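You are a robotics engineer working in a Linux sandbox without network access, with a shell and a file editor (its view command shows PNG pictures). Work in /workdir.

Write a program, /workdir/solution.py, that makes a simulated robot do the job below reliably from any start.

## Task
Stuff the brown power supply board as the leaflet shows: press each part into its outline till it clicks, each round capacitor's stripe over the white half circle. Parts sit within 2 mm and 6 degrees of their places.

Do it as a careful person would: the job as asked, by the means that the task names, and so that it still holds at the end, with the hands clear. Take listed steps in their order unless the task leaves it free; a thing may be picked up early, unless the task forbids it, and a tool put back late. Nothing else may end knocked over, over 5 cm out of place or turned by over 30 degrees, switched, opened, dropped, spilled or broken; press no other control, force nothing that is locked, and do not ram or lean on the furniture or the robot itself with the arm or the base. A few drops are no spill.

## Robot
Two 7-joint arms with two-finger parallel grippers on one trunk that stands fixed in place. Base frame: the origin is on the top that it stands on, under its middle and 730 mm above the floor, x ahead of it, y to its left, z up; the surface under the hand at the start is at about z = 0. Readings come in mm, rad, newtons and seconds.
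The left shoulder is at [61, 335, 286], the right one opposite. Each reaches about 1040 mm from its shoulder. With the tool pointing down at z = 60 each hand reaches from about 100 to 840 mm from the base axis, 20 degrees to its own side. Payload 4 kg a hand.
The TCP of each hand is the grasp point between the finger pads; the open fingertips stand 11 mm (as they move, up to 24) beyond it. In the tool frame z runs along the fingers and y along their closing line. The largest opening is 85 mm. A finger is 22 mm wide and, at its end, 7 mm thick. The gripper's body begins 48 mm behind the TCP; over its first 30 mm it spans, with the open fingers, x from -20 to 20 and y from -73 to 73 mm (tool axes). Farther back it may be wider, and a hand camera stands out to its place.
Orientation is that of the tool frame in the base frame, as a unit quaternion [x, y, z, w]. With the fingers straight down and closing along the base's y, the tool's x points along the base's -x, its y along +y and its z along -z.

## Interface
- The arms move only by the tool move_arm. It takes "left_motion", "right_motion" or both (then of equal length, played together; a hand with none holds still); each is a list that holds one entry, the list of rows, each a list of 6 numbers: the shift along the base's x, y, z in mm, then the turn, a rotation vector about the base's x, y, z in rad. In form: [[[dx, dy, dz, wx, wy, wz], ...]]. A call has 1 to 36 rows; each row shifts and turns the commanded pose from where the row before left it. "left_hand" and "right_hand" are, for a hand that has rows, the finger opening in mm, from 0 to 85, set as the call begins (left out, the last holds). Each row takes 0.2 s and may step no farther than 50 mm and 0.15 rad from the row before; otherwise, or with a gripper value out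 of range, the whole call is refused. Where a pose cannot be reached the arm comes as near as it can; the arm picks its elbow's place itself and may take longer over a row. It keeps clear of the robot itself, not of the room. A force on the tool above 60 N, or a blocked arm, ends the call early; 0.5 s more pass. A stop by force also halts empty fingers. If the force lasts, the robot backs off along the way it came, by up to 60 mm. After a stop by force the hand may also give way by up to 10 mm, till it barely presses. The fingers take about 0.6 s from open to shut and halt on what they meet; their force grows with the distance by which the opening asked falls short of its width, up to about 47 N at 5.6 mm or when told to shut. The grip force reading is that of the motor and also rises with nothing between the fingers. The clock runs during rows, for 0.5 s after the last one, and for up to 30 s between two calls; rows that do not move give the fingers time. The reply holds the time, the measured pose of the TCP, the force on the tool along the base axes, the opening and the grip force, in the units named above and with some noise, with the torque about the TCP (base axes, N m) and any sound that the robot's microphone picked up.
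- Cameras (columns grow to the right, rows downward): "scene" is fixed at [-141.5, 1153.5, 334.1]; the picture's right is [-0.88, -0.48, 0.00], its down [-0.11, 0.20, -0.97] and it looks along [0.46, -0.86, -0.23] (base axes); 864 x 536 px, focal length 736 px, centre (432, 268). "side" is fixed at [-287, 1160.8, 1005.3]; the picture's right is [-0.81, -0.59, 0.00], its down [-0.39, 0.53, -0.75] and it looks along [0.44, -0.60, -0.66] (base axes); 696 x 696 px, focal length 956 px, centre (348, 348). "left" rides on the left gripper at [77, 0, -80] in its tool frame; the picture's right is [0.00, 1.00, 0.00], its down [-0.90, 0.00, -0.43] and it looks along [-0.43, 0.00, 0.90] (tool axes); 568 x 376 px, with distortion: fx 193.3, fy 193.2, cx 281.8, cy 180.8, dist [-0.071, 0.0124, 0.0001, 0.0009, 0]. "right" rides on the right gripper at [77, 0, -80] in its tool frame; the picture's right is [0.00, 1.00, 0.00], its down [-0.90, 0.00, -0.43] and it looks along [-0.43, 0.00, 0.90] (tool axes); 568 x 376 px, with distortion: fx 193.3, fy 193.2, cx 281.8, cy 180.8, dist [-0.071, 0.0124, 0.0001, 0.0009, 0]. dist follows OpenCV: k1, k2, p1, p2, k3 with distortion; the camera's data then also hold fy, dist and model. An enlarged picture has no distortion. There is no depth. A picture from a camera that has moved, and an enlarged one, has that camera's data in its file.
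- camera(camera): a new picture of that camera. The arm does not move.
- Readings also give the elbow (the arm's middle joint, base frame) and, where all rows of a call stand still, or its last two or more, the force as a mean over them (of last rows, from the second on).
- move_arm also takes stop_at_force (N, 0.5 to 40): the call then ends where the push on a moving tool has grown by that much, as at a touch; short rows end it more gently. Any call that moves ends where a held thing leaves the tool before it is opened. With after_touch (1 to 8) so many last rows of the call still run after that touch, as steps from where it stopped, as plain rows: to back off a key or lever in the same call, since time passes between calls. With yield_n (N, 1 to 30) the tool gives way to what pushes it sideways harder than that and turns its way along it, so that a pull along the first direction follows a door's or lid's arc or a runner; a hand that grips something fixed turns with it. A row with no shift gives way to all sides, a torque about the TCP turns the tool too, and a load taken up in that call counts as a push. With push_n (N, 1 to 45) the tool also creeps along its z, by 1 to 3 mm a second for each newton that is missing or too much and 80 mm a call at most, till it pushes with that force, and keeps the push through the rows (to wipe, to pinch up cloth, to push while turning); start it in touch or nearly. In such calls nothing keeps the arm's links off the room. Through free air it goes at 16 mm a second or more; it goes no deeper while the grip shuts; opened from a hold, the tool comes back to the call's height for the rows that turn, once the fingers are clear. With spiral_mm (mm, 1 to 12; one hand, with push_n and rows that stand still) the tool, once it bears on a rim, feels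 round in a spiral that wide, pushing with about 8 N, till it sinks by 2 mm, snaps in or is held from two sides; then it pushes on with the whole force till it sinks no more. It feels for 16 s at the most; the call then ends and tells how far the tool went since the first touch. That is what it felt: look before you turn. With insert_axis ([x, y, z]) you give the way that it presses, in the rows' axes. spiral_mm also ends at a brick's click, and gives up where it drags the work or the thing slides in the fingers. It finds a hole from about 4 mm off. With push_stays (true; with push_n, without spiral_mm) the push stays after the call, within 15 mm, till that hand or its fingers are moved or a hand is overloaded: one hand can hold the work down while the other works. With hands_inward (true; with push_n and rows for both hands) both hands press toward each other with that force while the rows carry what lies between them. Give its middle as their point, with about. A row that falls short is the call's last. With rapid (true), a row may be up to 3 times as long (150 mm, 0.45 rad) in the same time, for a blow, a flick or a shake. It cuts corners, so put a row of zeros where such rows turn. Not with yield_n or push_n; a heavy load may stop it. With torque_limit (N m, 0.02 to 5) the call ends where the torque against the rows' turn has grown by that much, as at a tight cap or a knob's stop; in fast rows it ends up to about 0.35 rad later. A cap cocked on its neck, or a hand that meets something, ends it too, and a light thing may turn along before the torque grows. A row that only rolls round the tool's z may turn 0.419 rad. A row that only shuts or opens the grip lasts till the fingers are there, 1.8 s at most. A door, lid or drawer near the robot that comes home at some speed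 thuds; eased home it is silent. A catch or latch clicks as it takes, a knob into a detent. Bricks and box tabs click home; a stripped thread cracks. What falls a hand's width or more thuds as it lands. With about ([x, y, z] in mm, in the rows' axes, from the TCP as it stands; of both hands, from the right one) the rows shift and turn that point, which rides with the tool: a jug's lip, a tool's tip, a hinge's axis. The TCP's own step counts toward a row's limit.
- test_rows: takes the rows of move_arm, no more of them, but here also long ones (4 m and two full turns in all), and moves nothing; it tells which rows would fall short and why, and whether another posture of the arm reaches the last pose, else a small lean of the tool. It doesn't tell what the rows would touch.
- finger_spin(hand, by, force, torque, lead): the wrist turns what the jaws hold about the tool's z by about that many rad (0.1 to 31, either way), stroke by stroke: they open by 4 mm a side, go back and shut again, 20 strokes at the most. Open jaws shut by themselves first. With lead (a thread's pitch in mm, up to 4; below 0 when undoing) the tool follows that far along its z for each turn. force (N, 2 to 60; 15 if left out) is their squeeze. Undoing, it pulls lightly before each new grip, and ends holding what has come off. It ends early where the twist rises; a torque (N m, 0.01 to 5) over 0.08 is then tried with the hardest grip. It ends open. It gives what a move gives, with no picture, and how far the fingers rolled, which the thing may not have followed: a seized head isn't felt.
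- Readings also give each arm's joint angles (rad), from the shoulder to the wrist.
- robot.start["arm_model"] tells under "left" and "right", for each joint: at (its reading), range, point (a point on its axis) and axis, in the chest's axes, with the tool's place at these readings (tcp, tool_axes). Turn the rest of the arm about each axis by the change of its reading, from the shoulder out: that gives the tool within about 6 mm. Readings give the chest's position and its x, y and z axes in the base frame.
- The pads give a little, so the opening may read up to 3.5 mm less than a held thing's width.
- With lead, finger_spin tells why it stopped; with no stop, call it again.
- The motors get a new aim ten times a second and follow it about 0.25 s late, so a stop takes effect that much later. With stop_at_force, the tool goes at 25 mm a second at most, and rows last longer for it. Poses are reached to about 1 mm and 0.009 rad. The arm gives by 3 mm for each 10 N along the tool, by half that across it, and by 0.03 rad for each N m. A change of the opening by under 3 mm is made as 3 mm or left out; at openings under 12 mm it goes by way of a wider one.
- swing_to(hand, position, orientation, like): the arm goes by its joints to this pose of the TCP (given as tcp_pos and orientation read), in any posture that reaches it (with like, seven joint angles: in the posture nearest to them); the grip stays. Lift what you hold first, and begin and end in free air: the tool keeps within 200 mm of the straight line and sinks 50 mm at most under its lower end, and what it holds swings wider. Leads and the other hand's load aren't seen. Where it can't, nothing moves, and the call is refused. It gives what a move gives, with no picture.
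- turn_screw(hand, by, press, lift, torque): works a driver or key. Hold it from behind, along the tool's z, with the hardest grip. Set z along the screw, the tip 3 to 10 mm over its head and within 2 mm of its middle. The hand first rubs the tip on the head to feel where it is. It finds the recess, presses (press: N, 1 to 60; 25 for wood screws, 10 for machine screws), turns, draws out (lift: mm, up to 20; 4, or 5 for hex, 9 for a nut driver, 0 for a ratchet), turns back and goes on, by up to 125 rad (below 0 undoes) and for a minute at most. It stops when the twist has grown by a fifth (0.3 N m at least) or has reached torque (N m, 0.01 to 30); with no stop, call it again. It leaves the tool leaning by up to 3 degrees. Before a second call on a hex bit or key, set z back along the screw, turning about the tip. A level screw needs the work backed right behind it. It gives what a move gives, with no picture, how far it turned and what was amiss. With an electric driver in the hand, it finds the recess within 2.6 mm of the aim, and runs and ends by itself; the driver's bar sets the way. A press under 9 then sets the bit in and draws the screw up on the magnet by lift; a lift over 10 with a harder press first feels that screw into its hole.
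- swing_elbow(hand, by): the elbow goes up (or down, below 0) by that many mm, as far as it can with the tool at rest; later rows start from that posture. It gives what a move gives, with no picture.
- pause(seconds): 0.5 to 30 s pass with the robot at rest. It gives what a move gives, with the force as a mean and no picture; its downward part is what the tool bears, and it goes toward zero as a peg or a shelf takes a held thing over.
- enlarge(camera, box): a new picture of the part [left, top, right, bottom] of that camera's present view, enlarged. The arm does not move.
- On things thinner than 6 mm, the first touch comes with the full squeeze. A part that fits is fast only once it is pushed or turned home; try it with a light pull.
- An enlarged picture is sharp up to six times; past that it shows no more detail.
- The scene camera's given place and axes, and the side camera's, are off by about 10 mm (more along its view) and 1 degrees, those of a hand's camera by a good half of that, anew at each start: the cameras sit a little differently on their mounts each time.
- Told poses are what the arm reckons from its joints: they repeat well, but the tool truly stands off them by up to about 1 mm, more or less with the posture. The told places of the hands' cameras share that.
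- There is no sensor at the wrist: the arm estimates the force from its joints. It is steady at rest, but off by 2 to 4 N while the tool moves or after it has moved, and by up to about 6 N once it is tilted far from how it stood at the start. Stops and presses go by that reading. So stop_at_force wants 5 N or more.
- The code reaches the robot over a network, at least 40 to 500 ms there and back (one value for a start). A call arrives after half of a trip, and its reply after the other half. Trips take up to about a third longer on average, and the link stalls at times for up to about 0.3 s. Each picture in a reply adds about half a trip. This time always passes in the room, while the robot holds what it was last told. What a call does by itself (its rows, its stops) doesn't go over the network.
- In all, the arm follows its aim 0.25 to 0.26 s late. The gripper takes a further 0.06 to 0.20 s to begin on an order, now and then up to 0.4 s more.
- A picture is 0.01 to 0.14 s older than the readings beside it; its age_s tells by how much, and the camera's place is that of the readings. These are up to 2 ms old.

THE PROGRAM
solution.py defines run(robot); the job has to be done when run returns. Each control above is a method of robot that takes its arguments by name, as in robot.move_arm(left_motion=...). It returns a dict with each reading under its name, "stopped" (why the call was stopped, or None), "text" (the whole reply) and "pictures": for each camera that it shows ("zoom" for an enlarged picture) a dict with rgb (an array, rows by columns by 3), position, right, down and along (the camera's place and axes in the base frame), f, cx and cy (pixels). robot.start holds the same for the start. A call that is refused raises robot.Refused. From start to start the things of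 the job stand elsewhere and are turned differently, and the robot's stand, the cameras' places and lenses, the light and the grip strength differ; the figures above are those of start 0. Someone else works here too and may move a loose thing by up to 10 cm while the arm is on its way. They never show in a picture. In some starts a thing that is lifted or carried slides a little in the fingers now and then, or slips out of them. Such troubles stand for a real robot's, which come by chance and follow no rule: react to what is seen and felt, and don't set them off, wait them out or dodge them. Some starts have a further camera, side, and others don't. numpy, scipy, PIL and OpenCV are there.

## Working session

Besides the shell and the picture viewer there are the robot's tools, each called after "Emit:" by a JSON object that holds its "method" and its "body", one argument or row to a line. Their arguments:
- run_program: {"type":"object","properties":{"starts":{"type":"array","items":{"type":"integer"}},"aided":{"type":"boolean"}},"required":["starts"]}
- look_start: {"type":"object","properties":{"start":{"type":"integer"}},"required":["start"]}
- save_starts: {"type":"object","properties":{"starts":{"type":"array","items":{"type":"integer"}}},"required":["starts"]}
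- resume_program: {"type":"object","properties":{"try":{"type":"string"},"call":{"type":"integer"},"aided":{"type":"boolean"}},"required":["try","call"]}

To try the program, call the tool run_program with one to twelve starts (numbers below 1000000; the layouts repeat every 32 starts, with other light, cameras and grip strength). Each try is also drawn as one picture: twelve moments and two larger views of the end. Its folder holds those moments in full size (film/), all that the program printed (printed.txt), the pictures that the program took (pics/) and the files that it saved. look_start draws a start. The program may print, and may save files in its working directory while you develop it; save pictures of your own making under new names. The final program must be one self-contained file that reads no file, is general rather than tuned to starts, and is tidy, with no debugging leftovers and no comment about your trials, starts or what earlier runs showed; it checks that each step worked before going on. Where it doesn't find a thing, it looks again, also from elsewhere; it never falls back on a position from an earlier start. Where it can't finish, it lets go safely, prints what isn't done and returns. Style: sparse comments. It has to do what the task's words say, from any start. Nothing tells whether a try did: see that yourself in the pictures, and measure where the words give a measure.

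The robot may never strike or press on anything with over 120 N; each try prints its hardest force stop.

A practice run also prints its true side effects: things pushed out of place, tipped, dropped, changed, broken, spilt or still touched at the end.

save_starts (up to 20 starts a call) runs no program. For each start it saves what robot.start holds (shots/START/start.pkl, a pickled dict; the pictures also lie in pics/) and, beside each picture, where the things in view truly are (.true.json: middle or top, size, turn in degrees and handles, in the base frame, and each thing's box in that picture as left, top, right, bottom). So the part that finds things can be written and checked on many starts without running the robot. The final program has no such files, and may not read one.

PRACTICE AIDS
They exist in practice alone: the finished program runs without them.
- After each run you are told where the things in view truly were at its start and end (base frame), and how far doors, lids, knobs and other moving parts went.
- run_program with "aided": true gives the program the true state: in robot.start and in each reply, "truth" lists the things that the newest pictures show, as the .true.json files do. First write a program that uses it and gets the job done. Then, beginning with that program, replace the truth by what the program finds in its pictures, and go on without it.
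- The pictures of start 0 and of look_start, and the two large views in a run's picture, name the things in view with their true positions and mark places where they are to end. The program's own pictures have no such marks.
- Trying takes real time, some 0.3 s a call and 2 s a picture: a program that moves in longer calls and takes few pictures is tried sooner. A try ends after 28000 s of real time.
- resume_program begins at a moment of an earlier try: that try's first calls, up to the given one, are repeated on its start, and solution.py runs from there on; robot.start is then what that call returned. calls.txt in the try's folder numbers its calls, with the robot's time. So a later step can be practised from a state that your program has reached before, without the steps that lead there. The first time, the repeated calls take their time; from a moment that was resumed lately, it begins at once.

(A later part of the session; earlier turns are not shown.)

View /workdir/tmp/a.png

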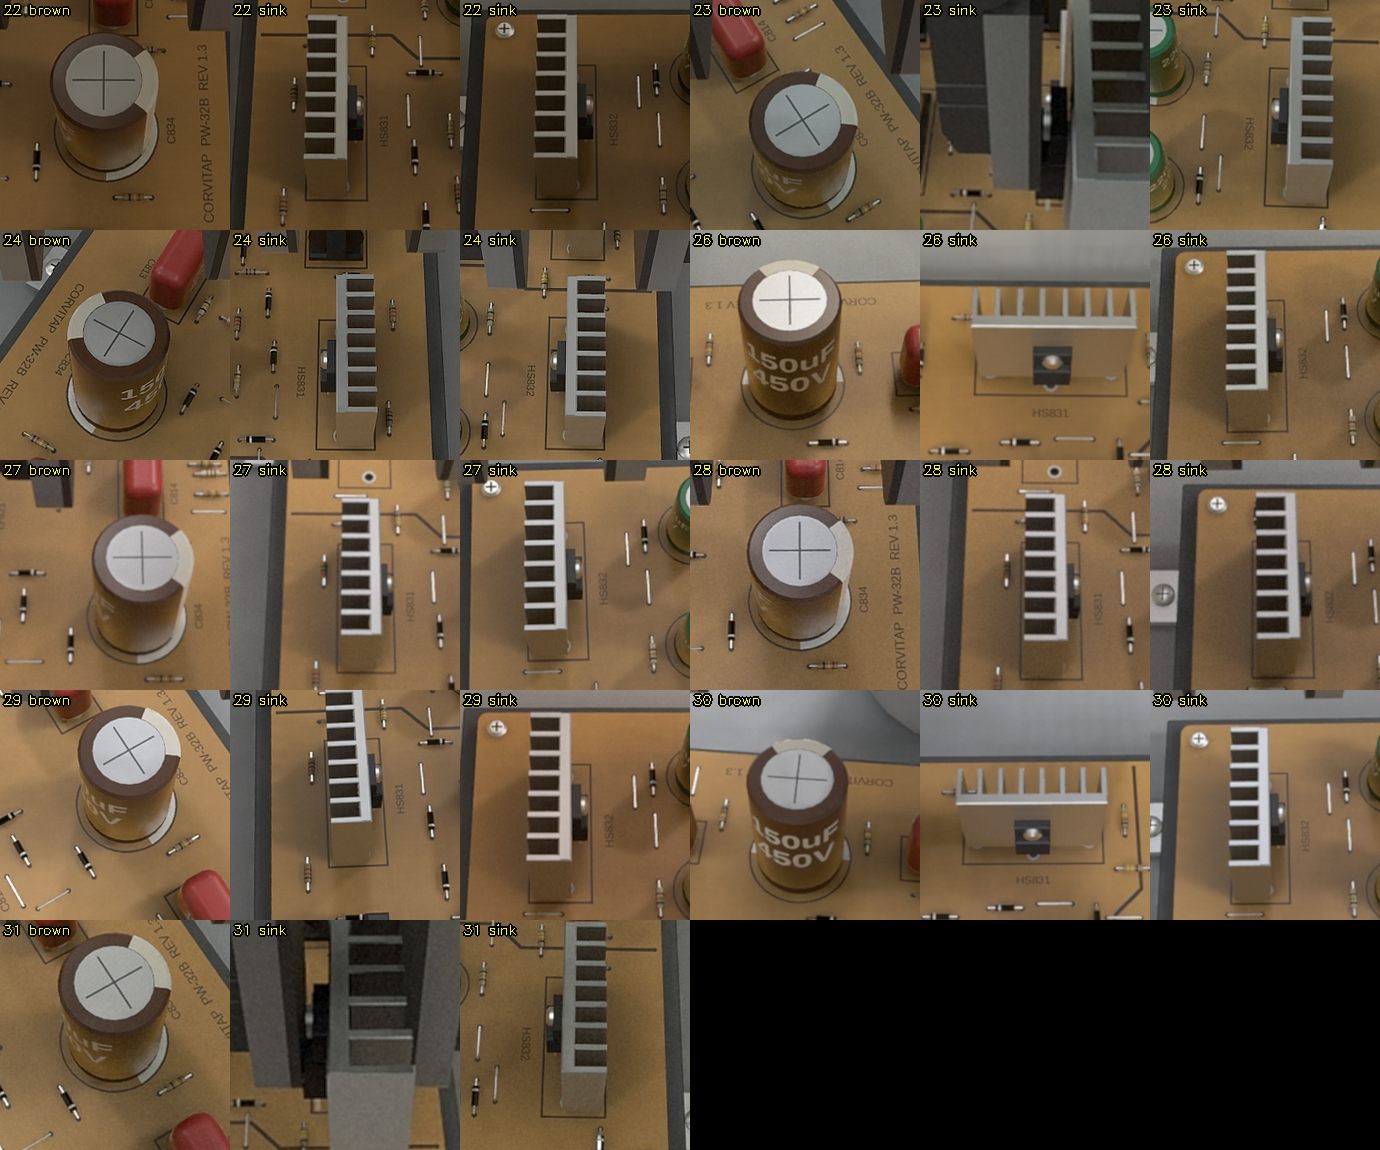

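Emit:
{"method": "run_program", "body": {
  "starts": [25,120,153,138,145,146,151,134,119,148,158,132]
}}

```text
start 25: the program ran to its end; ended at 2993 s after 1445 calls; force stops 0; side effects: none; picture: runs/045_start25/film.png
truly, at the start (base frame, mm): short white header middle [307.0, 68.0, 5.0], turned -143.0 degrees; long cream header middle [59.0, 445.0, 5.0], turned 0.0 degrees; blue relay middle [118.0, 398.0, 8.0], turned -118.0 degrees; yellow block capacitor middle [126.0, 25.0, 6.0], turned 68.0 degrees; yellow block capacitor middle [435.0, 544.0, 23.0], turned 27.0 degrees; red dipped capacitor middle [403.0, 360.0, 6.0], turned 108.0 degrees; red dipped capacitor middle [303.0, 571.0, 6.0], turned -5.0 degrees; black round capacitor middle [306.0, 121.0, 6.0], turned 10.0 degrees; black round capacitor middle [294.0, 27.0, 6.0], turned 161.0 degrees; green round capacitor middle [406.0, 187.0, 8.0], turned 100.0 degrees; green round capacitor middle [360.0, 574.0, 8.0], turned -145.0 degrees; green round capacitor middle [393.0, 87.0, 8.0], turned -21.0 degrees; copper line choke middle [247.0, 592.0, 9.0], turned 108.0 degrees; copper line choke middle [397.0, 308.0, 9.0], turned -127.0 degrees; small teal transformer middle [417.0, 222.0, 10.0], turned 180.0 degrees; large yellow transformer middle [397.0, 16.0, 17.0], turned 97.0 degrees
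truly, at the end (base frame, mm): short white header middle [329.0, 368.0, 34.0], turned -90.0 degrees; long cream header middle [211.0, 163.0, 34.0], turned 90.0 degrees; blue relay middle [277.0, 364.0, 36.0], turned -90.0 degrees; yellow block capacitor middle [277.0, 326.0, 38.0], turned 90.0 degrees; yellow block capacitor middle [329.0, 332.0, 38.0], turned -90.0 degrees; red dipped capacitor middle [219.0, 362.0, 37.0], turned -90.0 degrees; red dipped capacitor middle [219.0, 278.0, 37.0], turned 90.0 degrees; black round capacitor middle [215.0, 205.0, 38.0], turned -90.0 degrees; black round capacitor middle [253.0, 192.0, 38.0], turned -90.0 degrees; green round capacitor middle [289.0, 157.0, 41.0], turned -90.0 degrees; green round capacitor middle [253.0, 157.0, 41.0], turned -90.0 degrees; green round capacitor middle [289.0, 192.0, 41.0], turned -91.0 degrees; copper line choke middle [277.0, 286.0, 40.0], turned 89.0 degrees; copper line choke middle [327.0, 291.0, 40.0], turned -90.0 degrees; small teal transformer middle [219.0, 240.0, 38.0], turned -89.0 degrees; large yellow transformer middle [274.0, 237.0, 43.0], turned -90.0 degrees
All parts are seated.

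start 120: the program ran to its end; ended at 4017 s after 1674 calls; force stops 0; side effects: none; picture: runs/045_start120/film.png
truly, at the start (base frame, mm): short white header middle [562.0, -100.0, 5.0], turned -19.0 degrees; long cream header middle [321.0, 533.0, 5.0], turned -5.0 degrees; blue relay middle [433.0, 250.0, 8.0], turned 120.0 degrees; yellow block capacitor middle [189.0, 23.0, 6.0], turned 64.0 degrees; yellow block capacitor middle [154.0, 220.0, 6.0], turned 100.0 degrees; red dipped capacitor middle [385.0, 351.0, 9.0], turned 78.0 degrees; red dipped capacitor middle [154.0, 438.0, 6.0], turned -117.0 degrees; black round capacitor middle [623.0, -167.0, 6.0], turned 50.0 degrees; black round capacitor middle [361.0, -277.0, 6.0], turned 81.0 degrees; green round capacitor middle [144.0, 368.0, 8.0], turned 163.0 degrees; green round capacitor middle [558.0, 487.0, 8.0], turned -136.0 degrees; green round capacitor middle [155.0, -166.0, 8.0], turned -147.0 degrees; copper line choke middle [207.0, 266.0, 9.0], turned -154.0 degrees; copper line choke middle [456.0, 522.0, 12.0], turned -116.0 degrees; small teal transformer middle [300.0, 56.0, 10.0], turned 145.0 degrees; large yellow transformer middle [403.0, -18.0, 17.0], turned 20.0 degrees
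truly, at the end (base frame, mm): short white header middle [379.0, 318.0, 34.0], turned 90.0 degrees; long cream header middle [261.0, 113.0, 34.0], turned 90.0 degrees; blue relay middle [327.0, 314.0, 36.0], turned -90.0 degrees; yellow block capacitor middle [327.0, 276.0, 38.0], turned 90.0 degrees; yellow block capacitor middle [379.0, 282.0, 38.0], turned 90.0 degrees; red dipped capacitor middle [269.0, 228.0, 37.0], turned 90.0 degrees; red dipped capacitor middle [269.0, 312.0, 37.0], turned 89.0 degrees; black round capacitor middle [303.0, 142.0, 38.0], turned -90.0 degrees; black round capacitor middle [265.0, 155.0, 38.0], turned -91.0 degrees; green round capacitor middle [303.0, 107.0, 41.0], turned -90.0 degrees; green round capacitor middle [339.0, 142.0, 41.0], turned -90.0 degrees; green round capacitor middle [339.0, 107.0, 41.0], turned -89.0 degrees; copper line choke middle [327.0, 236.0, 40.0], turned -90.0 degrees; copper line choke middle [377.0, 241.0, 40.0], turned -90.0 degrees; small teal transformer middle [269.0, 190.0, 38.0], turned -89.0 degrees; large yellow transformer middle [324.0, 187.0, 43.0], turned -90.0 degrees
All parts are seated.

start 153: the program ran to its end; ended at 2203 s after 1064 calls; force stops 0; side effects: psu out on the floor; picture: runs/045_start153/film.png
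truly, at the start (base frame, mm): short white header middle [307.0, 68.0, 5.0], turned -143.0 degrees; long cream header middle [59.0, 445.0, 5.0], turned 0.0 degrees; blue relay middle [118.0, 398.0, 8.0], turned -118.0 degrees; yellow block capacitor middle [126.0, 25.0, 6.0], turned 68.0 degrees; yellow block capacitor middle [435.0, 544.0, 23.0], turned 27.0 degrees; red dipped capacitor middle [403.0, 360.0, 6.0], turned 108.0 degrees; red dipped capacitor middle [303.0, 571.0, 6.0], turned -5.0 degrees; black round capacitor middle [306.0, 121.0, 6.0], turned 10.0 degrees; black round capacitor middle [294.0, 27.0, 6.0], turned 161.0 degrees; green round capacitor middle [406.0, 187.0, 8.0], turned 100.0 degrees; green round capacitor middle [360.0, 574.0, 8.0], turned -145.0 degrees; green round capacitor middle [393.0, 87.0, 8.0], turned -21.0 degrees; copper line choke middle [247.0, 592.0, 9.0], turned 108.0 degrees; copper line choke middle [397.0, 308.0, 9.0], turned -127.0 degrees; small teal transformer middle [417.0, 222.0, 10.0], turned 180.0 degrees; large yellow transformer middle [397.0, 16.0, 17.0], turned 97.0 degrees
truly, at the end (base frame, mm): short white header middle [307.0, 68.0, 5.0], turned -143.0 degrees; long cream header middle [-83.0, 751.0, -725.0], turned 60.0 degrees; blue relay middle [277.0, 364.0, 36.0], turned -90.0 degrees; yellow block capacitor middle [126.0, 25.0, 6.0], turned 68.0 degrees; yellow block capacitor middle [435.0, 544.0, 23.0], turned 27.0 degrees; red dipped capacitor middle [403.0, 360.0, 6.0], turned 108.0 degrees; red dipped capacitor middle [303.0, 571.0, 6.0], turned -5.0 degrees; black round capacitor middle [306.0, 121.0, 6.0], turned 10.0 degrees; black round capacitor middle [294.0, 27.0, 6.0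], turned 161.0 degrees; green round capacitor middle [406.0, 187.0, 8.0], turned 100.0 degrees; green round capacitor middle [360.0, 574.0, 8.0], turned -145.0 degrees; green round capacitor middle [393.0, 87.0, 8.0], turned -21.0 degrees; copper line choke middle [247.0, 592.0, 9.0], turned 108.0 degrees; copper line choke middle [397.0, 308.0, 9.0], turned -127.0 degrees; small teal transformer middle [417.0, 222.0, 10.0], turned 180.0 degrees; large yellow transformer middle [397.0, 16.0, 17.0], turned 97.0 degrees
Stopped: a long cream header was not found.
Not seated: long cream header, short white header, red dipped capacitor, red dipped capacitor, yellow block capacitor, yellow block capacitor, green round capacitor, green round capacitor, green round capacitor, black round capacitor, black round capacitor, copper line choke, copper line choke, large yellow transformer, small teal transformer, big brown round capacitor, finned heat sink, finned heat sink

start 138: the program ran to its end; ended at 2746 s after 1421 calls; force stops 0; side effects: none; picture: runs/045_start138/film.png
truly, at the start (base frame, mm): short white header middle [179.0, -170.0, 5.0], turned -42.0 degrees; long cream header middle [363.0, 585.0, 5.0], turned 137.0 degrees; blue relay middle [432.0, 553.0, 8.0], turned 7.0 degrees; yellow block capacitor middle [664.0, -218.0, 6.0], turned -97.0 degrees; yellow block capacitor middle [246.0, 561.0, 6.0], turned -161.0 degrees; red dipped capacitor middle [341.0, 515.0, 10.0], turned 171.0 degrees; red dipped capacitor middle [564.0, 412.0, 6.0], turned 13.0 degrees; black round capacitor middle [406.0, -40.0, 6.0], turned 72.0 degrees; black round capacitor middle [365.0, 63.0, 6.0], turned -178.0 degrees; green round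 capacitor middle [423.0, 258.0, 8.0], turned -1.0 degrees; green round capacitor middle [207.0, 362.0, 8.0], turned 95.0 degrees; green round capacitor middle [417.0, -267.0, 8.0], turned -66.0 degrees; copper line choke middle [177.0, 435.0, 9.0], turned 86.0 degrees; copper line choke middle [191.0, 285.0, 9.0], turned 158.0 degrees; small teal transformer middle [502.0, -121.0, 12.0], turned -90.0 degrees; large yellow transformer middle [460.0, 37.0, 17.0], turned -67.0 degrees
truly, at the end (base frame, mm): short white header middle [379.0, 318.0, 34.0], turned -90.0 degrees; long cream header middle [261.0, 113.0, 34.0], turned 91.0 degrees; blue relay middle [327.0, 314.0, 36.0], turned -90.0 degrees; yellow block capacitor middle [379.0, 282.0, 38.0], turned 90.0 degrees; yellow block capacitor middle [327.0, 276.0, 38.0], turned 90.0 degrees; red dipped capacitor middle [269.0, 228.0, 37.0], turned 90.0 degrees; red dipped capacitor middle [269.0, 312.0, 37.0], turned 90.0 degrees; black round capacitor middle [303.0, 142.0, 38.0], turned -89.0 degrees; black round capacitor middle [265.0, 155.0, 38.0], turned -90.0 degrees; green round capacitor middle [303.0, 107.0, 41.0], turned -90.0 degrees; green round capacitor middle [339.0, 107.0, 41.0], turned -91.0 degrees; green round capacitor middle [339.0, 142.0, 41.0], turned -90.0 degrees; copper line choke middle [327.0, 236.0, 40.0], turned 90.0 degrees; copper line choke middle [377.0, 241.0, 40.0], turned 90.0 degrees; small teal transformer middle [269.0, 190.0, 38.0], turned -90.0 degrees; large yellow transformer middle [324.0, 187.0, 43.0], turned -90.0 degrees
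All parts are seated.

start 145: the program ran to its end; ended at 2826 s after 1469 calls; force stops 0; side effects: none; picture: runs/045_start145/film.png
truly, at the start (base frame, mm): short white header middle [167.0, 74.0, 5.0], turned -85.0 degrees; long cream header middle [582.0, 374.0, 5.0], turned 52.0 degrees; blue relay middle [201.0, 508.0, 8.0], turned 146.0 degrees; yellow block capacitor middle [332.0, -321.0, 6.0], turned -168.0 degrees; yellow block capacitor middle [209.0, 344.0, 6.0], turned 33.0 degrees; red dipped capacitor middle [443.0, 203.0, 6.0], turned -22.0 degrees; red dipped capacitor middle [267.0, 587.0, 6.0], turned 1.0 degrees; black round capacitor middle [316.0, -272.0, 6.0], turned -100.0 degrees; black round capacitor middle [133.0, 157.0, 6.0], turned 106.0 degrees; green round capacitor middle [160.0, 267.0, 8.0], turned 58.0 degrees; green round capacitor middle [537.0, 451.0, 8.0], turned 38.0 degrees; green round capacitor middle [411.0, -297.0, 8.0], turned -77.0 degrees; copper line choke middle [145.0, 326.0, 9.0], turned 44.0 degrees; copper line choke middle [508.0, 526.0, 9.0], turned 144.0 degrees; small teal transformer middle [530.0, -126.0, 10.0], turned 91.0 degrees; large yellow transformer middle [242.0, -292.0, 17.0], turned 168.0 degrees
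truly, at the end (base frame, mm): short white header middle [379.0, 318.0, 34.0], turned 91.0 degrees; long cream header middle [261.0, 113.0, 34.0], turned 90.0 degrees; blue relay middle [327.0, 314.0, 36.0], turned -91.0 degrees; yellow block capacitor middle [379.0, 282.0, 38.0], turned 89.0 degrees; yellow block capacitor middle [327.0, 276.0, 38.0], turned 91.0 degrees; red dipped capacitor middle [269.0, 312.0, 37.0], turned 89.0 degrees; red dipped capacitor middle [269.0, 228.0, 37.0], turned 90.0 degrees; black round capacitor middle [265.0, 155.0, 38.0], turned -91.0 degrees; black round capacitor middle [303.0, 142.0, 38.0], turned -91.0 degrees; green round capacitor middle [303.0, 107.0, 41.0], turned -91.0 degrees; green round capacitor middle [339.0, 142.0, 41.0], turned -90.0 degrees; green round capacitor middle [339.0, 107.0, 41.0], turned -91.0 degrees; copper line choke middle [327.0, 236.0, 40.0], turned -90.0 degrees; copper line choke middle [377.0, 241.0, 40.0], turned 90.0 degrees; small teal transformer middle [269.0, 190.0, 38.0], turned -90.0 degrees; large yellow transformer middle [324.0, 187.0, 43.0], turned -89.0 degrees
All parts are seated.

start 146: the program ran to its end; ended at 2908 s after 1400 calls; force stops 0; side effects: none; picture: runs/045_start146/film.png
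truly, at the start (base frame, mm): short white header middle [421.0, 289.0, 5.0], turned 142.0 degrees; long cream header middle [411.0, 674.0, 5.0], turned -155.0 degrees; blue relay middle [362.0, 452.0, 8.0], turned -178.0 degrees; yellow block capacitor middle [140.0, 147.0, 6.0], turned -135.0 degrees; yellow block capacitor middle [167.0, 552.0, 6.0], turned 74.0 degrees; red dipped capacitor middle [267.0, 573.0, 23.0], turned -41.0 degrees; red dipped capacitor middle [462.0, 238.0, 6.0], turned 88.0 degrees; black round capacitor middle [374.0, -151.0, 9.0], turned -68.0 degrees; black round capacitor middle [589.0, -55.0, 6.0], turned -135.0 degrees; green round capacitor middle [148.0, 404.0, 8.0], turned 7.0 degrees; green round capacitor middle [196.0, 400.0, 8.0], turned -63.0 degrees; green round capacitor middle [221.0, 157.0, 8.0], turned -50.0 degrees; copper line choke middle [456.0, 406.0, 9.0], turned -175.0 degrees; copper line choke middle [349.0, 632.0, 9.0], turned 124.0 degrees; small teal transformer middle [366.0, 157.0, 10.0], turned -51.0 degrees; large yellow transformer middle [348.0, 84.0, 17.0], turned -134.0 degrees
truly, at the end (base frame, mm): short white header middle [379.0, 418.0, 34.0], turned -90.0 degrees; long cream header middle [261.0, 213.0, 34.0], turned 90.0 degrees; blue relay middle [327.0, 414.0, 36.0], turned -90.0 degrees; yellow block capacitor middle [327.0, 376.0, 38.0], turned -90.0 degrees; yellow block capacitor middle [379.0, 382.0, 38.0], turned -91.0 degrees; red dipped capacitor middle [269.0, 328.0, 37.0], turned -90.0 degrees; red dipped capacitor middle [269.0, 412.0, 37.0], turned 90.0 degrees; black round capacitor middle [265.0, 255.0, 38.0], turned -90.0 degrees; black round capacitor middle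 [303.0, 242.0, 38.0], turned -89.0 degrees; green round capacitor middle [303.0, 207.0, 41.0], turned -89.0 degrees; green round capacitor middle [339.0, 242.0, 41.0], turned -90.0 degrees; green round capacitor middle [339.0, 207.0, 41.0], turned -90.0 degrees; copper line choke middle [377.0, 341.0, 40.0], turned 90.0 degrees; copper line choke middle [327.0, 336.0, 40.0], turned -90.0 degrees; small teal transformer middle [269.0, 290.0, 38.0], turned -90.0 degrees; large yellow transformer middle [324.0, 287.0, 43.0], turned -89.0 degrees
All parts are seated.

start 151: the program ran to its end; ended at 2877 s after 1349 calls; force stops 0; side effects: none; picture: runs/045_start151/film.png
truly, at the start (base frame, mm): short white header middle [464.0, 171.0, 5.0], turned -171.0 degrees; long cream header middle [144.0, 425.0, 5.0], turned 58.0 degrees; blue relay middle [508.0, 481.0, 8.0], turned 28.0 degrees; yellow block capacitor middle [347.0, 147.0, 6.0], turned 112.0 degrees; yellow block capacitor middle [290.0, 657.0, 6.0], turned 69.0 degrees; red dipped capacitor middle [571.0, 487.0, 6.0], turned -36.0 degrees; red dipped capacitor middle [202.0, 294.0, 6.0], turned 41.0 degrees; black round capacitor middle [250.0, 127.0, 6.0], turned 116.0 degrees; black round capacitor middle [70.0, -135.0, 6.0], turned -131.0 degrees; green round capacitor middle [147.0, 267.0, 8.0], turned -88.0 degrees; green round capacitor middle [421.0, 660.0, 8.0], turned 20.0 degrees; green round capacitor middle [384.0, -188.0, 8.0], turned -107.0 degrees; copper line choke middle [561.0, 582.0, 9.0], turned -17.0 degrees; copper line choke middle [425.0, 343.0, 9.0], turned -2.0 degrees; small teal transformer middle [382.0, 27.0, 10.0], turned 169.0 degrees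; large yellow transformer middle [332.0, -189.0, 18.0], turned -85.0 degrees
truly, at the end (base frame, mm): short white header middle [379.0, 418.0, 34.0], turned -90.0 degrees; long cream header middle [261.0, 213.0, 34.0], turned 90.0 degrees; blue relay middle [327.0, 414.0, 36.0], turned -90.0 degrees; yellow block capacitor middle [379.0, 382.0, 38.0], turned -90.0 degrees; yellow block capacitor middle [327.0, 376.0, 38.0], turned -89.0 degrees; red dipped capacitor middle [269.0, 328.0, 37.0], turned 89.0 degrees; red dipped capacitor middle [269.0, 412.0, 37.0], turned 90.0 degrees; black round capacitor middle [265.0, 255.0, 38.0], turned -89.0 degrees; black round capacitor middle [303.0, 242.0, 38.0], turned -89.0 degrees; green round capacitor middle [339.0, 207.0, 41.0], turned -90.0 degrees; green round capacitor middle [339.0, 242.0, 41.0], turned -90.0 degrees; green round capacitor middle [303.0, 207.0, 41.0], turned -90.0 degrees; copper line choke middle [377.0, 341.0, 40.0], turned -90.0 degrees; copper line choke middle [327.0, 336.0, 40.0], turned -90.0 degrees; small teal transformer middle [269.0, 290.0, 38.0], turned -90.0 degrees; large yellow transformer middle [324.0, 287.0, 43.0], turned -90.0 degrees
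All parts are seated.

start 134: the program ran to its end; ended at 3207 s after 1582 calls; force stops 0; side effects: none; picture: runs/045_start134/film.png
truly, at the start (base frame, mm): short white header middle [482.0, -28.0, 5.0], turned -101.0 degrees; long cream header middle [185.0, 310.0, 5.0], turned -89.0 degrees; blue relay middle [450.0, 517.0, 8.0], turned 148.0 degrees; yellow block capacitor middle [221.0, 20.0, 6.0], turned 153.0 degrees; yellow block capacitor middle [385.0, 438.0, 23.0], turned 71.0 degrees; red dipped capacitor middle [472.0, 184.0, 6.0], turned 156.0 degrees; red dipped capacitor middle [286.0, 57.0, 6.0], turned 163.0 degrees; black round capacitor middle [141.0, 36.0, 6.0], turned -161.0 degrees; black round capacitor middle [114.0, -86.0, 6.0], turned 159.0 degrees; green round capacitor middle [195.0, 104.0, 8.0], turned 122.0 degrees; green round capacitor middle [154.0, 366.0, 8.0], turned -99.0 degrees; green round capacitor middle [509.0, -246.0, 8.0], turned -69.0 degrees; copper line choke middle [436.0, 266.0, 9.0], turned -145.0 degrees; copper line choke middle [531.0, 455.0, 9.0], turned -113.0 degrees; small teal transformer middle [477.0, -78.0, 10.0], turned 59.0 degrees; large yellow transformer middle [152.0, -239.0, 17.0], turned -10.0 degrees
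truly, at the end (base frame, mm): short white header middle [379.0, 318.0, 34.0], turned 90.0 degrees; long cream header middle [261.0, 113.0, 34.0], turned -90.0 degrees; blue relay middle [327.0, 314.0, 36.0], turned -90.0 degrees; yellow block capacitor middle [379.0, 282.0, 38.0], turned 91.0 degrees; yellow block capacitor middle [327.0, 276.0, 38.0], turned 91.0 degrees; red dipped capacitor middle [269.0, 312.0, 37.0], turned 89.0 degrees; red dipped capacitor middle [269.0, 228.0, 37.0], turned 90.0 degrees; black round capacitor middle [265.0, 155.0, 38.0], turned -91.0 degrees; black round capacitor middle [303.0, 142.0, 38.0], turned -90.0 degrees; green round capacitor middle [339.0, 142.0, 41.0], turned -90.0 degrees; green round capacitor middle [303.0, 107.0, 41.0], turned -90.0 degrees; green round capacitor middle [339.0, 107.0, 41.0], turned -90.0 degrees; copper line choke middle [377.0, 241.0, 40.0], turned 91.0 degrees; copper line choke middle [327.0, 236.0, 40.0], turned 90.0 degrees; small teal transformer middle [269.0, 190.0, 38.0], turned -90.0 degrees; large yellow transformer middle [324.0, 187.0, 43.0], turned -90.0 degrees
All parts are seated.

start 119: the program ran to its end; ended at 3311 s after 1415 calls; force stops 0; side effects: none; picture: runs/045_start119/film.png
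truly, at the start (base frame, mm): short white header middle [464.0, 171.0, 5.0], turned -171.0 degrees; long cream header middle [144.0, 425.0, 5.0], turned 58.0 degrees; blue relay middle [508.0, 481.0, 8.0], turned 28.0 degrees; yellow block capacitor middle [347.0, 147.0, 6.0], turned 112.0 degrees; yellow block capacitor middle [290.0, 657.0, 6.0], turned 69.0 degrees; red dipped capacitor middle [571.0, 487.0, 6.0], turned -36.0 degrees; red dipped capacitor middle [202.0, 294.0, 6.0], turned 41.0 degrees; black round capacitor middle [250.0, 127.0, 6.0], turned 116.0 degrees; black round capacitor middle [70.0, -135.0, 6.0], turned -131.0 degrees; green round capacitor middle [147.0, 267.0, 8.0], turned -88.0 degrees; green round capacitor middle [421.0, 660.0, 8.0], turned 20.0 degrees; green round capacitor middle [384.0, -188.0, 8.0], turned -107.0 degrees; copper line choke middle [561.0, 582.0, 9.0], turned -17.0 degrees; copper line choke middle [425.0, 343.0, 9.0], turned -2.0 degrees; small teal transformer middle [382.0, 27.0, 10.0], turned 169.0 degrees; large yellow transformer middle [332.0, -189.0, 18.0], turned -85.0 degrees
truly, at the end (base frame, mm): short white header middle [379.0, 418.0, 34.0], turned -91.0 degrees; long cream header middle [261.0, 213.0, 34.0], turned 90.0 degrees; blue relay middle [327.0, 414.0, 36.0], turned -90.0 degrees; yellow block capacitor middle [379.0, 382.0, 38.0], turned -90.0 degrees; yellow block capacitor middle [327.0, 376.0, 38.0], turned 90.0 degrees; red dipped capacitor middle [269.0, 328.0, 37.0], turned 90.0 degrees; red dipped capacitor middle [269.0, 412.0, 37.0], turned 90.0 degrees; black round capacitor middle [265.0, 255.0, 38.0], turned -92.0 degrees; black round capacitor middle [303.0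, 242.0, 38.0], turned -90.0 degrees; green round capacitor middle [339.0, 207.0, 41.0], turned -90.0 degrees; green round capacitor middle [339.0, 242.0, 41.0], turned -91.0 degrees; green round capacitor middle [303.0, 207.0, 41.0], turned -90.0 degrees; copper line choke middle [377.0, 341.0, 40.0], turned -90.0 degrees; copper line choke middle [327.0, 336.0, 40.0], turned -90.0 degrees; small teal transformer middle [269.0, 290.0, 38.0], turned -90.0 degrees; large yellow transformer middle [324.0, 287.0, 43.0], turned -90.0 degrees
All parts are seated.

start 148: the program ran to its end; ended at 3071 s after 1550 calls; force stops 0; side effects: none; picture: runs/045_start148/film.png
truly, at the start (base frame, mm): short white header middle [388.0, 162.0, 5.0], turned -22.0 degrees; long cream header middle [221.0, 576.0, 19.0], turned 73.0 degrees; blue relay middle [503.0, 529.0, 10.0], turned 164.0 degrees; yellow block capacitor middle [545.0, -127.0, 6.0], turned -25.0 degrees; yellow block capacitor middle [362.0, 704.0, 6.0], turned 171.0 degrees; red dipped capacitor middle [408.0, 669.0, 6.0], turned -125.0 degrees; red dipped capacitor middle [427.0, 444.0, 6.0], turned 8.0 degrees; black round capacitor middle [352.0, 99.0, 6.0], turned 56.0 degrees; black round capacitor middle [290.0, 143.0, 6.0], turned -1.0 degrees; green round capacitor middle [425.0, 289.0, 8.0], turned -24.0 degrees; green round capacitor middle [150.0, 445.0, 8.0], turned 33.0 degrees; green round capacitor middle [213.0, 51.0, 8.0], turned 118.0 degrees; copper line choke middle [203.0, 265.0, 9.0], turned 93.0 degrees; copper line choke middle [472.0, 369.0, 9.0], turned 173.0 degrees; small teal transformer middle [472.0, 224.0, 10.0], turned -135.0 degrees;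 large yellow transformer middle [598.0, -108.0, 17.0], turned -71.0 degrees
truly, at the end (base frame, mm): short white header middle [379.0, 418.0, 34.0], turned 90.0 degrees; long cream header middle [261.0, 213.0, 34.0], turned -90.0 degrees; blue relay middle [327.0, 414.0, 36.0], turned -91.0 degrees; yellow block capacitor middle [379.0, 382.0, 38.0], turned 90.0 degrees; yellow block capacitor middle [327.0, 376.0, 38.0], turned -90.0 degrees; red dipped capacitor middle [269.0, 412.0, 37.0], turned -90.0 degrees; red dipped capacitor middle [269.0, 328.0, 37.0], turned 90.0 degrees; black round capacitor middle [265.0, 255.0, 38.0], turned -90.0 degrees; black round capacitor middle [303.0, 242.0, 38.0], turned -90.0 degrees; green round capacitor middle [303.0, 207.0, 41.0], turned -90.0 degrees; green round capacitor middle [339.0, 207.0, 41.0], turned -90.0 degrees; green round capacitor middle [339.0, 242.0, 41.0], turned -90.0 degrees; copper line choke middle [377.0, 341.0, 40.0], turned -90.0 degrees; copper line choke middle [327.0, 336.0, 40.0], turned -90.0 degrees; small teal transformer middle [269.0, 290.0, 38.0], turned -90.0 degrees; large yellow transformer middle [324.0, 287.0, 43.0], turned -90.0 degrees
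All parts are seated.

start 158: the program ran to its end; ended at 3341 s after 1513 calls; force stops 0; side effects: none; picture: runs/045_start158/film.png
truly, at the start (base frame, mm): short white header middle [86.0, 195.0, 5.0], turned -84.0 degrees; long cream header middle [351.0, 176.0, 5.0], turned 68.0 degrees; blue relay middle [412.0, 547.0, 8.0], turned 80.0 degrees; yellow block capacitor middle [179.0, -8.0, 6.0], turned -124.0 degrees; yellow block capacitor middle [230.0, 557.0, 6.0], turned 29.0 degrees; red dipped capacitor middle [248.0, 352.0, 9.0], turned 88.0 degrees; red dipped capacitor middle [372.0, 351.0, 7.0], turned -34.0 degrees; black round capacitor middle [269.0, -267.0, 6.0], turned -147.0 degrees; black round capacitor middle [259.0, -4.0, 6.0], turned -54.0 degrees; green round capacitor middle [342.0, 265.0, 8.0], turned -141.0 degrees; green round capacitor middle [67.0, 498.0, 8.0], turned 18.0 degrees; green round capacitor middle [212.0, -294.0, 8.0], turned 0.0 degrees; copper line choke middle [101.0, 247.0, 9.0], turned -83.0 degrees; copper line choke middle [300.0, 355.0, 14.0], turned -95.0 degrees; small teal transformer middle [81.0, 135.0, 10.0], turned 105.0 degrees; large yellow transformer middle [131.0, 52.0, 17.0], turned -109.0 degrees
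truly, at the end (base frame, mm): short white header middle [279.0, 318.0, 34.0], turned 90.0 degrees; long cream header middle [161.0, 113.0, 34.0], turned 91.0 degrees; blue relay middle [227.0, 314.0, 36.0], turned -91.0 degrees; yellow block capacitor middle [279.0, 282.0, 38.0], turned 89.0 degrees; yellow block capacitor middle [227.0, 276.0, 38.0], turned 90.0 degrees; red dipped capacitor middle [169.0, 228.0, 37.0], turned -91.0 degrees; red dipped capacitor middle [169.0, 312.0, 37.0], turned 91.0 degrees; black round capacitor middle [165.0, 155.0, 38.0], turned -90.0 degrees; black round capacitor middle [203.0, 142.0, 38.0], turned -91.0 degrees; green round capacitor middle [239.0, 107.0, 41.0], turned -90.0 degrees; green round capacitor middle [203.0, 107.0, 41.0], turned -91.0 degrees; green round capacitor middle [239.0, 142.0, 41.0], turned -89.0 degrees; copper line choke middle [277.0, 241.0, 40.0], turned -90.0 degrees; copper line choke middle [227.0, 236.0, 40.0], turned 90.0 degrees; small teal transformer middle [169.0, 190.0, 38.0], turned -91.0 degrees; large yellow transformer middle [224.0, 187.0, 43.0], turned -90.0 degrees
All parts are seated.

start 132: the program ran to its end; ended at 3983 s after 1725 calls; force stops 0; side effects: none; picture: runs/045_start132/film.png
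truly, at the start (base frame, mm): short white header middle [284.0, 40.0, 5.0], turned 125.0 degrees; long cream header middle [150.0, 242.0, 5.0], turned -135.0 degrees; blue relay middle [372.0, 579.0, 8.0], turned 7.0 degrees; yellow block capacitor middle [267.0, -22.0, 6.0], turned -41.0 degrees; yellow block capacitor middle [387.0, 172.0, 7.0], turned -91.0 degrees; red dipped capacitor middle [285.0, 628.0, 6.0], turned 107.0 degrees; red dipped capacitor middle [415.0, 642.0, 6.0], turned -171.0 degrees; black round capacitor middle [121.0, -120.0, 6.0], turned -141.0 degrees; black round capacitor middle [335.0, 111.0, 6.0], turned -35.0 degrees; green round capacitor middle [457.0, 554.0, 8.0], turned -134.0 degrees; green round capacitor middle [98.0, 205.0, 8.0], turned -82.0 degrees; green round capacitor middle [401.0, -213.0, 8.0], turned -89.0 degrees; copper line choke middle [315.0, 403.0, 14.0], turned 0.0 degrees; copper line choke middle [420.0, 239.0, 9.0], turned -6.0 degrees; small teal transformer middle [115.0, -44.0, 10.0], turned -83.0 degrees; large yellow transformer middle [595.0, -117.0, 17.0], turned -160.0 degrees
truly, at the end (base frame, mm): short white header middle [329.0, 368.0, 34.0], turned -90.0 degrees; long cream header middle [211.0, 163.0, 34.0], turned 90.0 degrees; blue relay middle [277.0, 364.0, 36.0], turned -91.0 degrees; yellow block capacitor middle [277.0, 326.0, 38.0], turned -90.0 degrees; yellow block capacitor middle [329.0, 332.0, 38.0], turned -90.0 degrees; red dipped capacitor middle [219.0, 278.0, 37.0], turned 90.0 degrees; red dipped capacitor middle [219.0, 362.0, 37.0], turned 90.0 degrees; black round capacitor middle [253.0, 192.0, 38.0], turned -90.0 degrees; black round capacitor middle [215.0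, 205.0, 38.0], turned -90.0 degrees; green round capacitor middle [253.0, 157.0, 41.0], turned -90.0 degrees; green round capacitor middle [289.0, 192.0, 41.0], turned -90.0 degrees; green round capacitor middle [289.0, 157.0, 41.0], turned -90.0 degrees; copper line choke middle [277.0, 286.0, 40.0], turned -90.0 degrees; copper line choke middle [327.0, 291.0, 40.0], turned 90.0 degrees; small teal transformer middle [219.0, 240.0, 38.0], turned -90.0 degrees; large yellow transformer middle [274.0, 237.0, 43.0], turned -90.0 degrees
All parts are seated.
```

```bash
cd /workdir && n=$(grep -n "== ('long'" runs/045_start153/log.txt | head -1 | cut -d: -f1); sed -n "$n,+22p" runs/045_start153/log.txt | cut -c1-200; echo; grep -n "left the tool\|slip\|thud" runs/045_start153/trace.txt | cut -c1-260 | head; for d in runs/045_*; do echo $d $(grep -c "TROUBLE" $d/log.txt) $(grep -c "slipped out" $d/log.txt); done
```

```text
== ('long', 97, -60) 777 long [ 59.01 442.32   5.1 ] left move cost 5.0 w 30.0 gap 4.5 [1. 0. 0.] down [ 0.   -0.5  -0.87]
hover score 1.05 [-0.02  0.2  -0.05] 0.1 #411
approach left [-0.19 -0.28  0.55] 0.37 [-2.2 -1.2  0.2] False
grip left 30.0 30.0 38.9 [-2.3 -1.2  0.3]
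TROUBLE 808 the left arm was stopped: stopped (left hand): the held thing left the tool; the commanded pose is now the measured one
inspect clue 1 any 0.55 351.4 382.8 41.3 ['sink', 'short', 'black', 'long'] [351.4  382.84  41.3 ] black score 0.54 lead 0.11 3 [355.64 380.74  26.7 ] [ 0.11  0.99 -0.  ] 835
inspect clue 1 any 0.62 360.7 337.6 11.0 ['sink', 'short', 'black', 'long'] [360.66 337.6   11.  ] long score 0.33 lead 0.08 3 [349.88 328.66  28.74] [-0.01  0.39 -0.92] 884
inspect clue 2 any 0.50 350.0 382.1 41.3 ['sink', 'short', 'black', 'long'] [349.96 382.1   41.3 ] short score 0.45 lead 0.03 3 [367.43 385.73  42.24] [ 0.    0.78 -0.62] 915
inspect clue 1 dark 1.02 363.3 139.9 11.0 ['black', 'choke', 'teal', 'long'] [363.32 139.89  11.  ] black score 0.20 lead 0.00 3 [374.41 140.02   8.41] [ 0.05  1.   -0.07] 984
inspect clue 2 cream 0.46 360.6 157.7 11.0 ['long', 'short'] [360.63 157.67  11.  ] short score 0.45 lead 0.02 3 [369.4  157.1    3.79] [-0.02 -0.57 -0.82] 1009
inspect clue 1 any 0.59 215.6 388.0 11.0 ['sink', 'short', 'black', 'long'] [215.6  388.04  11.  ] black score 0.44 lead 0.01 3 [228.51 397.78  29.47] [-0.58  0.82 -0.  ] 1057
inspect clue 2 any 0.55 350.9 142.9 41.3 ['sink', 'short', 'black', 'long'] [350.88 142.93  41.3 ] long score 0.30 lead 0.02 3 [336.68 140.93  30.26] [-0.01  0.59  0.81] 1096
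inspect clue 1 any 0.47 13.9 50.1 11.0 ['sink', 'short', 'black', 'long'] [13.89 50.06 11.  ] black score 0.16 lead 0.01 2 [20.79 49.9   6.95] [-0.27  0.96  0.07] 1146
inspect clue 1 dark 2.10 421.6 -339.2 11.0 ['black', 'choke', 'teal', 'long'] [ 421.6  -339.21   11.  ] black score 0.33 lead 0.01 3 [ 412.55 -335.45    7.68] [0.31 0.94 0.15] 1240
inspect clue 2 dark 1.78 421.0 -398.3 11.0 ['black', 'choke', 'teal', 'long'] [ 420.97 -398.29   11.  ] black score 0.32 lead 0.21 3 [ 423.64 -402.02    6.85] [-0.47  0.88 -0.06] 1274
inspect clue 3 dark 1.77 428.6 -453.3 11.0 ['black', 'choke', 'teal', 'long'] [ 428.62 -453.27   11.  ] black score 0.34 lead 0.00 3 [ 416.59 -460.19    4.02] [ 0.69  0.73 -0.07] 1306
inspect clue 4 dark 1.11 448.4 533.6 11.0 ['black', 'choke', 'teal', 'long'] [448.43 533.63  11.  ] black score 0.09 lead 0.07 3 [453.54 540.87   4.16] [ 0.05  0.99 -0.16] 1337
inspect clue 5 dark 1.07 361.4 181.4 11.0 ['black', 'choke', 'teal', 'long'] [361.41 181.42  11.  ] black score 0.39 lead 0.01 3 [365.95 195.16  30.69] [-0.63  0.78  0.01] 1368
inspect clue 6 any 1.24 427.2 -334.7 11.0 ['sink', 'short', 'black', 'long'] [ 427.16 -334.74   11.  ] black score 0.33 lead 0.04 3 [ 415.03 -347.39    4.34] [-0.48  0.88  0.05] 1408
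inspect clue 7 any 1.23 428.4 -452.5 11.0 ['sink', 'short', 'black', 'long'] [ 428.39 -452.51   11.  ] black score 0.35 lead 0.01 3 [ 416.6  -460.61    6.92] [ 0.79  0.61 -0.08] 1441
inspect clue 8 any 1.00 426.9 -391.7 11.0 ['sink', 'short', 'black', 'long'] [ 426.92 -391.71   11.  ] black score 0.35 lead 0.08 3 [ 422.47 -397.92    7.48] [-0.24  0.96 -0.14] 1479
inspect clue 9 any 0.59 362.5 182.3 11.0 ['sink', 'short', 'black', 'long'] [362.5  182.27  11.  ] black score 0.41 lead 0.03 3 [362.21 180.1   22.26] [-0.22  0.98  0.05] 1522
inspect clue 1 dark 1.47 421.0 -340.5 11.0 ['black', 'choke', 'teal', 'long'] [ 420.96 -340.51   11.  ] black score 0.35 lead 0.01 3 [ 415.67 -339.88    6.37] [ 0.45  0.89 -0.01] 1614

218:339 650.2 swing_to left 1 [0 0 0 0 0 0] {} [477.0, -141.3, 92.4] [0.0, -2.7, -0.9] 0.0 stopped (left hand): the held thing left the tool; the commanded pose is now the measured one ['heard: thud']
281:419 807.6 swing_to left 1 [0 0 0 0 0 0] {} [314.4, 528.0, 282.8] [-0.3, -2.9, -2.4] 0.0 stopped (left hand): the held thing left the tool; the commanded pose is now the measured one ['heard: thud, thud']
282:420 810.1 swing_to left 1 [0 0 0 0 0 0] {} [296.4, 560.8, 294.3] [-2.5, -0.5, -1.3] 0.0 None ['heard: thud, thud']
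runs/045_start119 1 0
runs/045_start120 4 0
runs/045_start132 7 1
runs/045_start134 2 0
runs/045_start138 1 0
runs/045_start145 2 0
runs/045_start146 1 0
runs/045_start148 5 1
runs/045_start151 0 0
runs/045_start153 2 0
runs/045_start158 2 0
runs/045_start25 0 0
```

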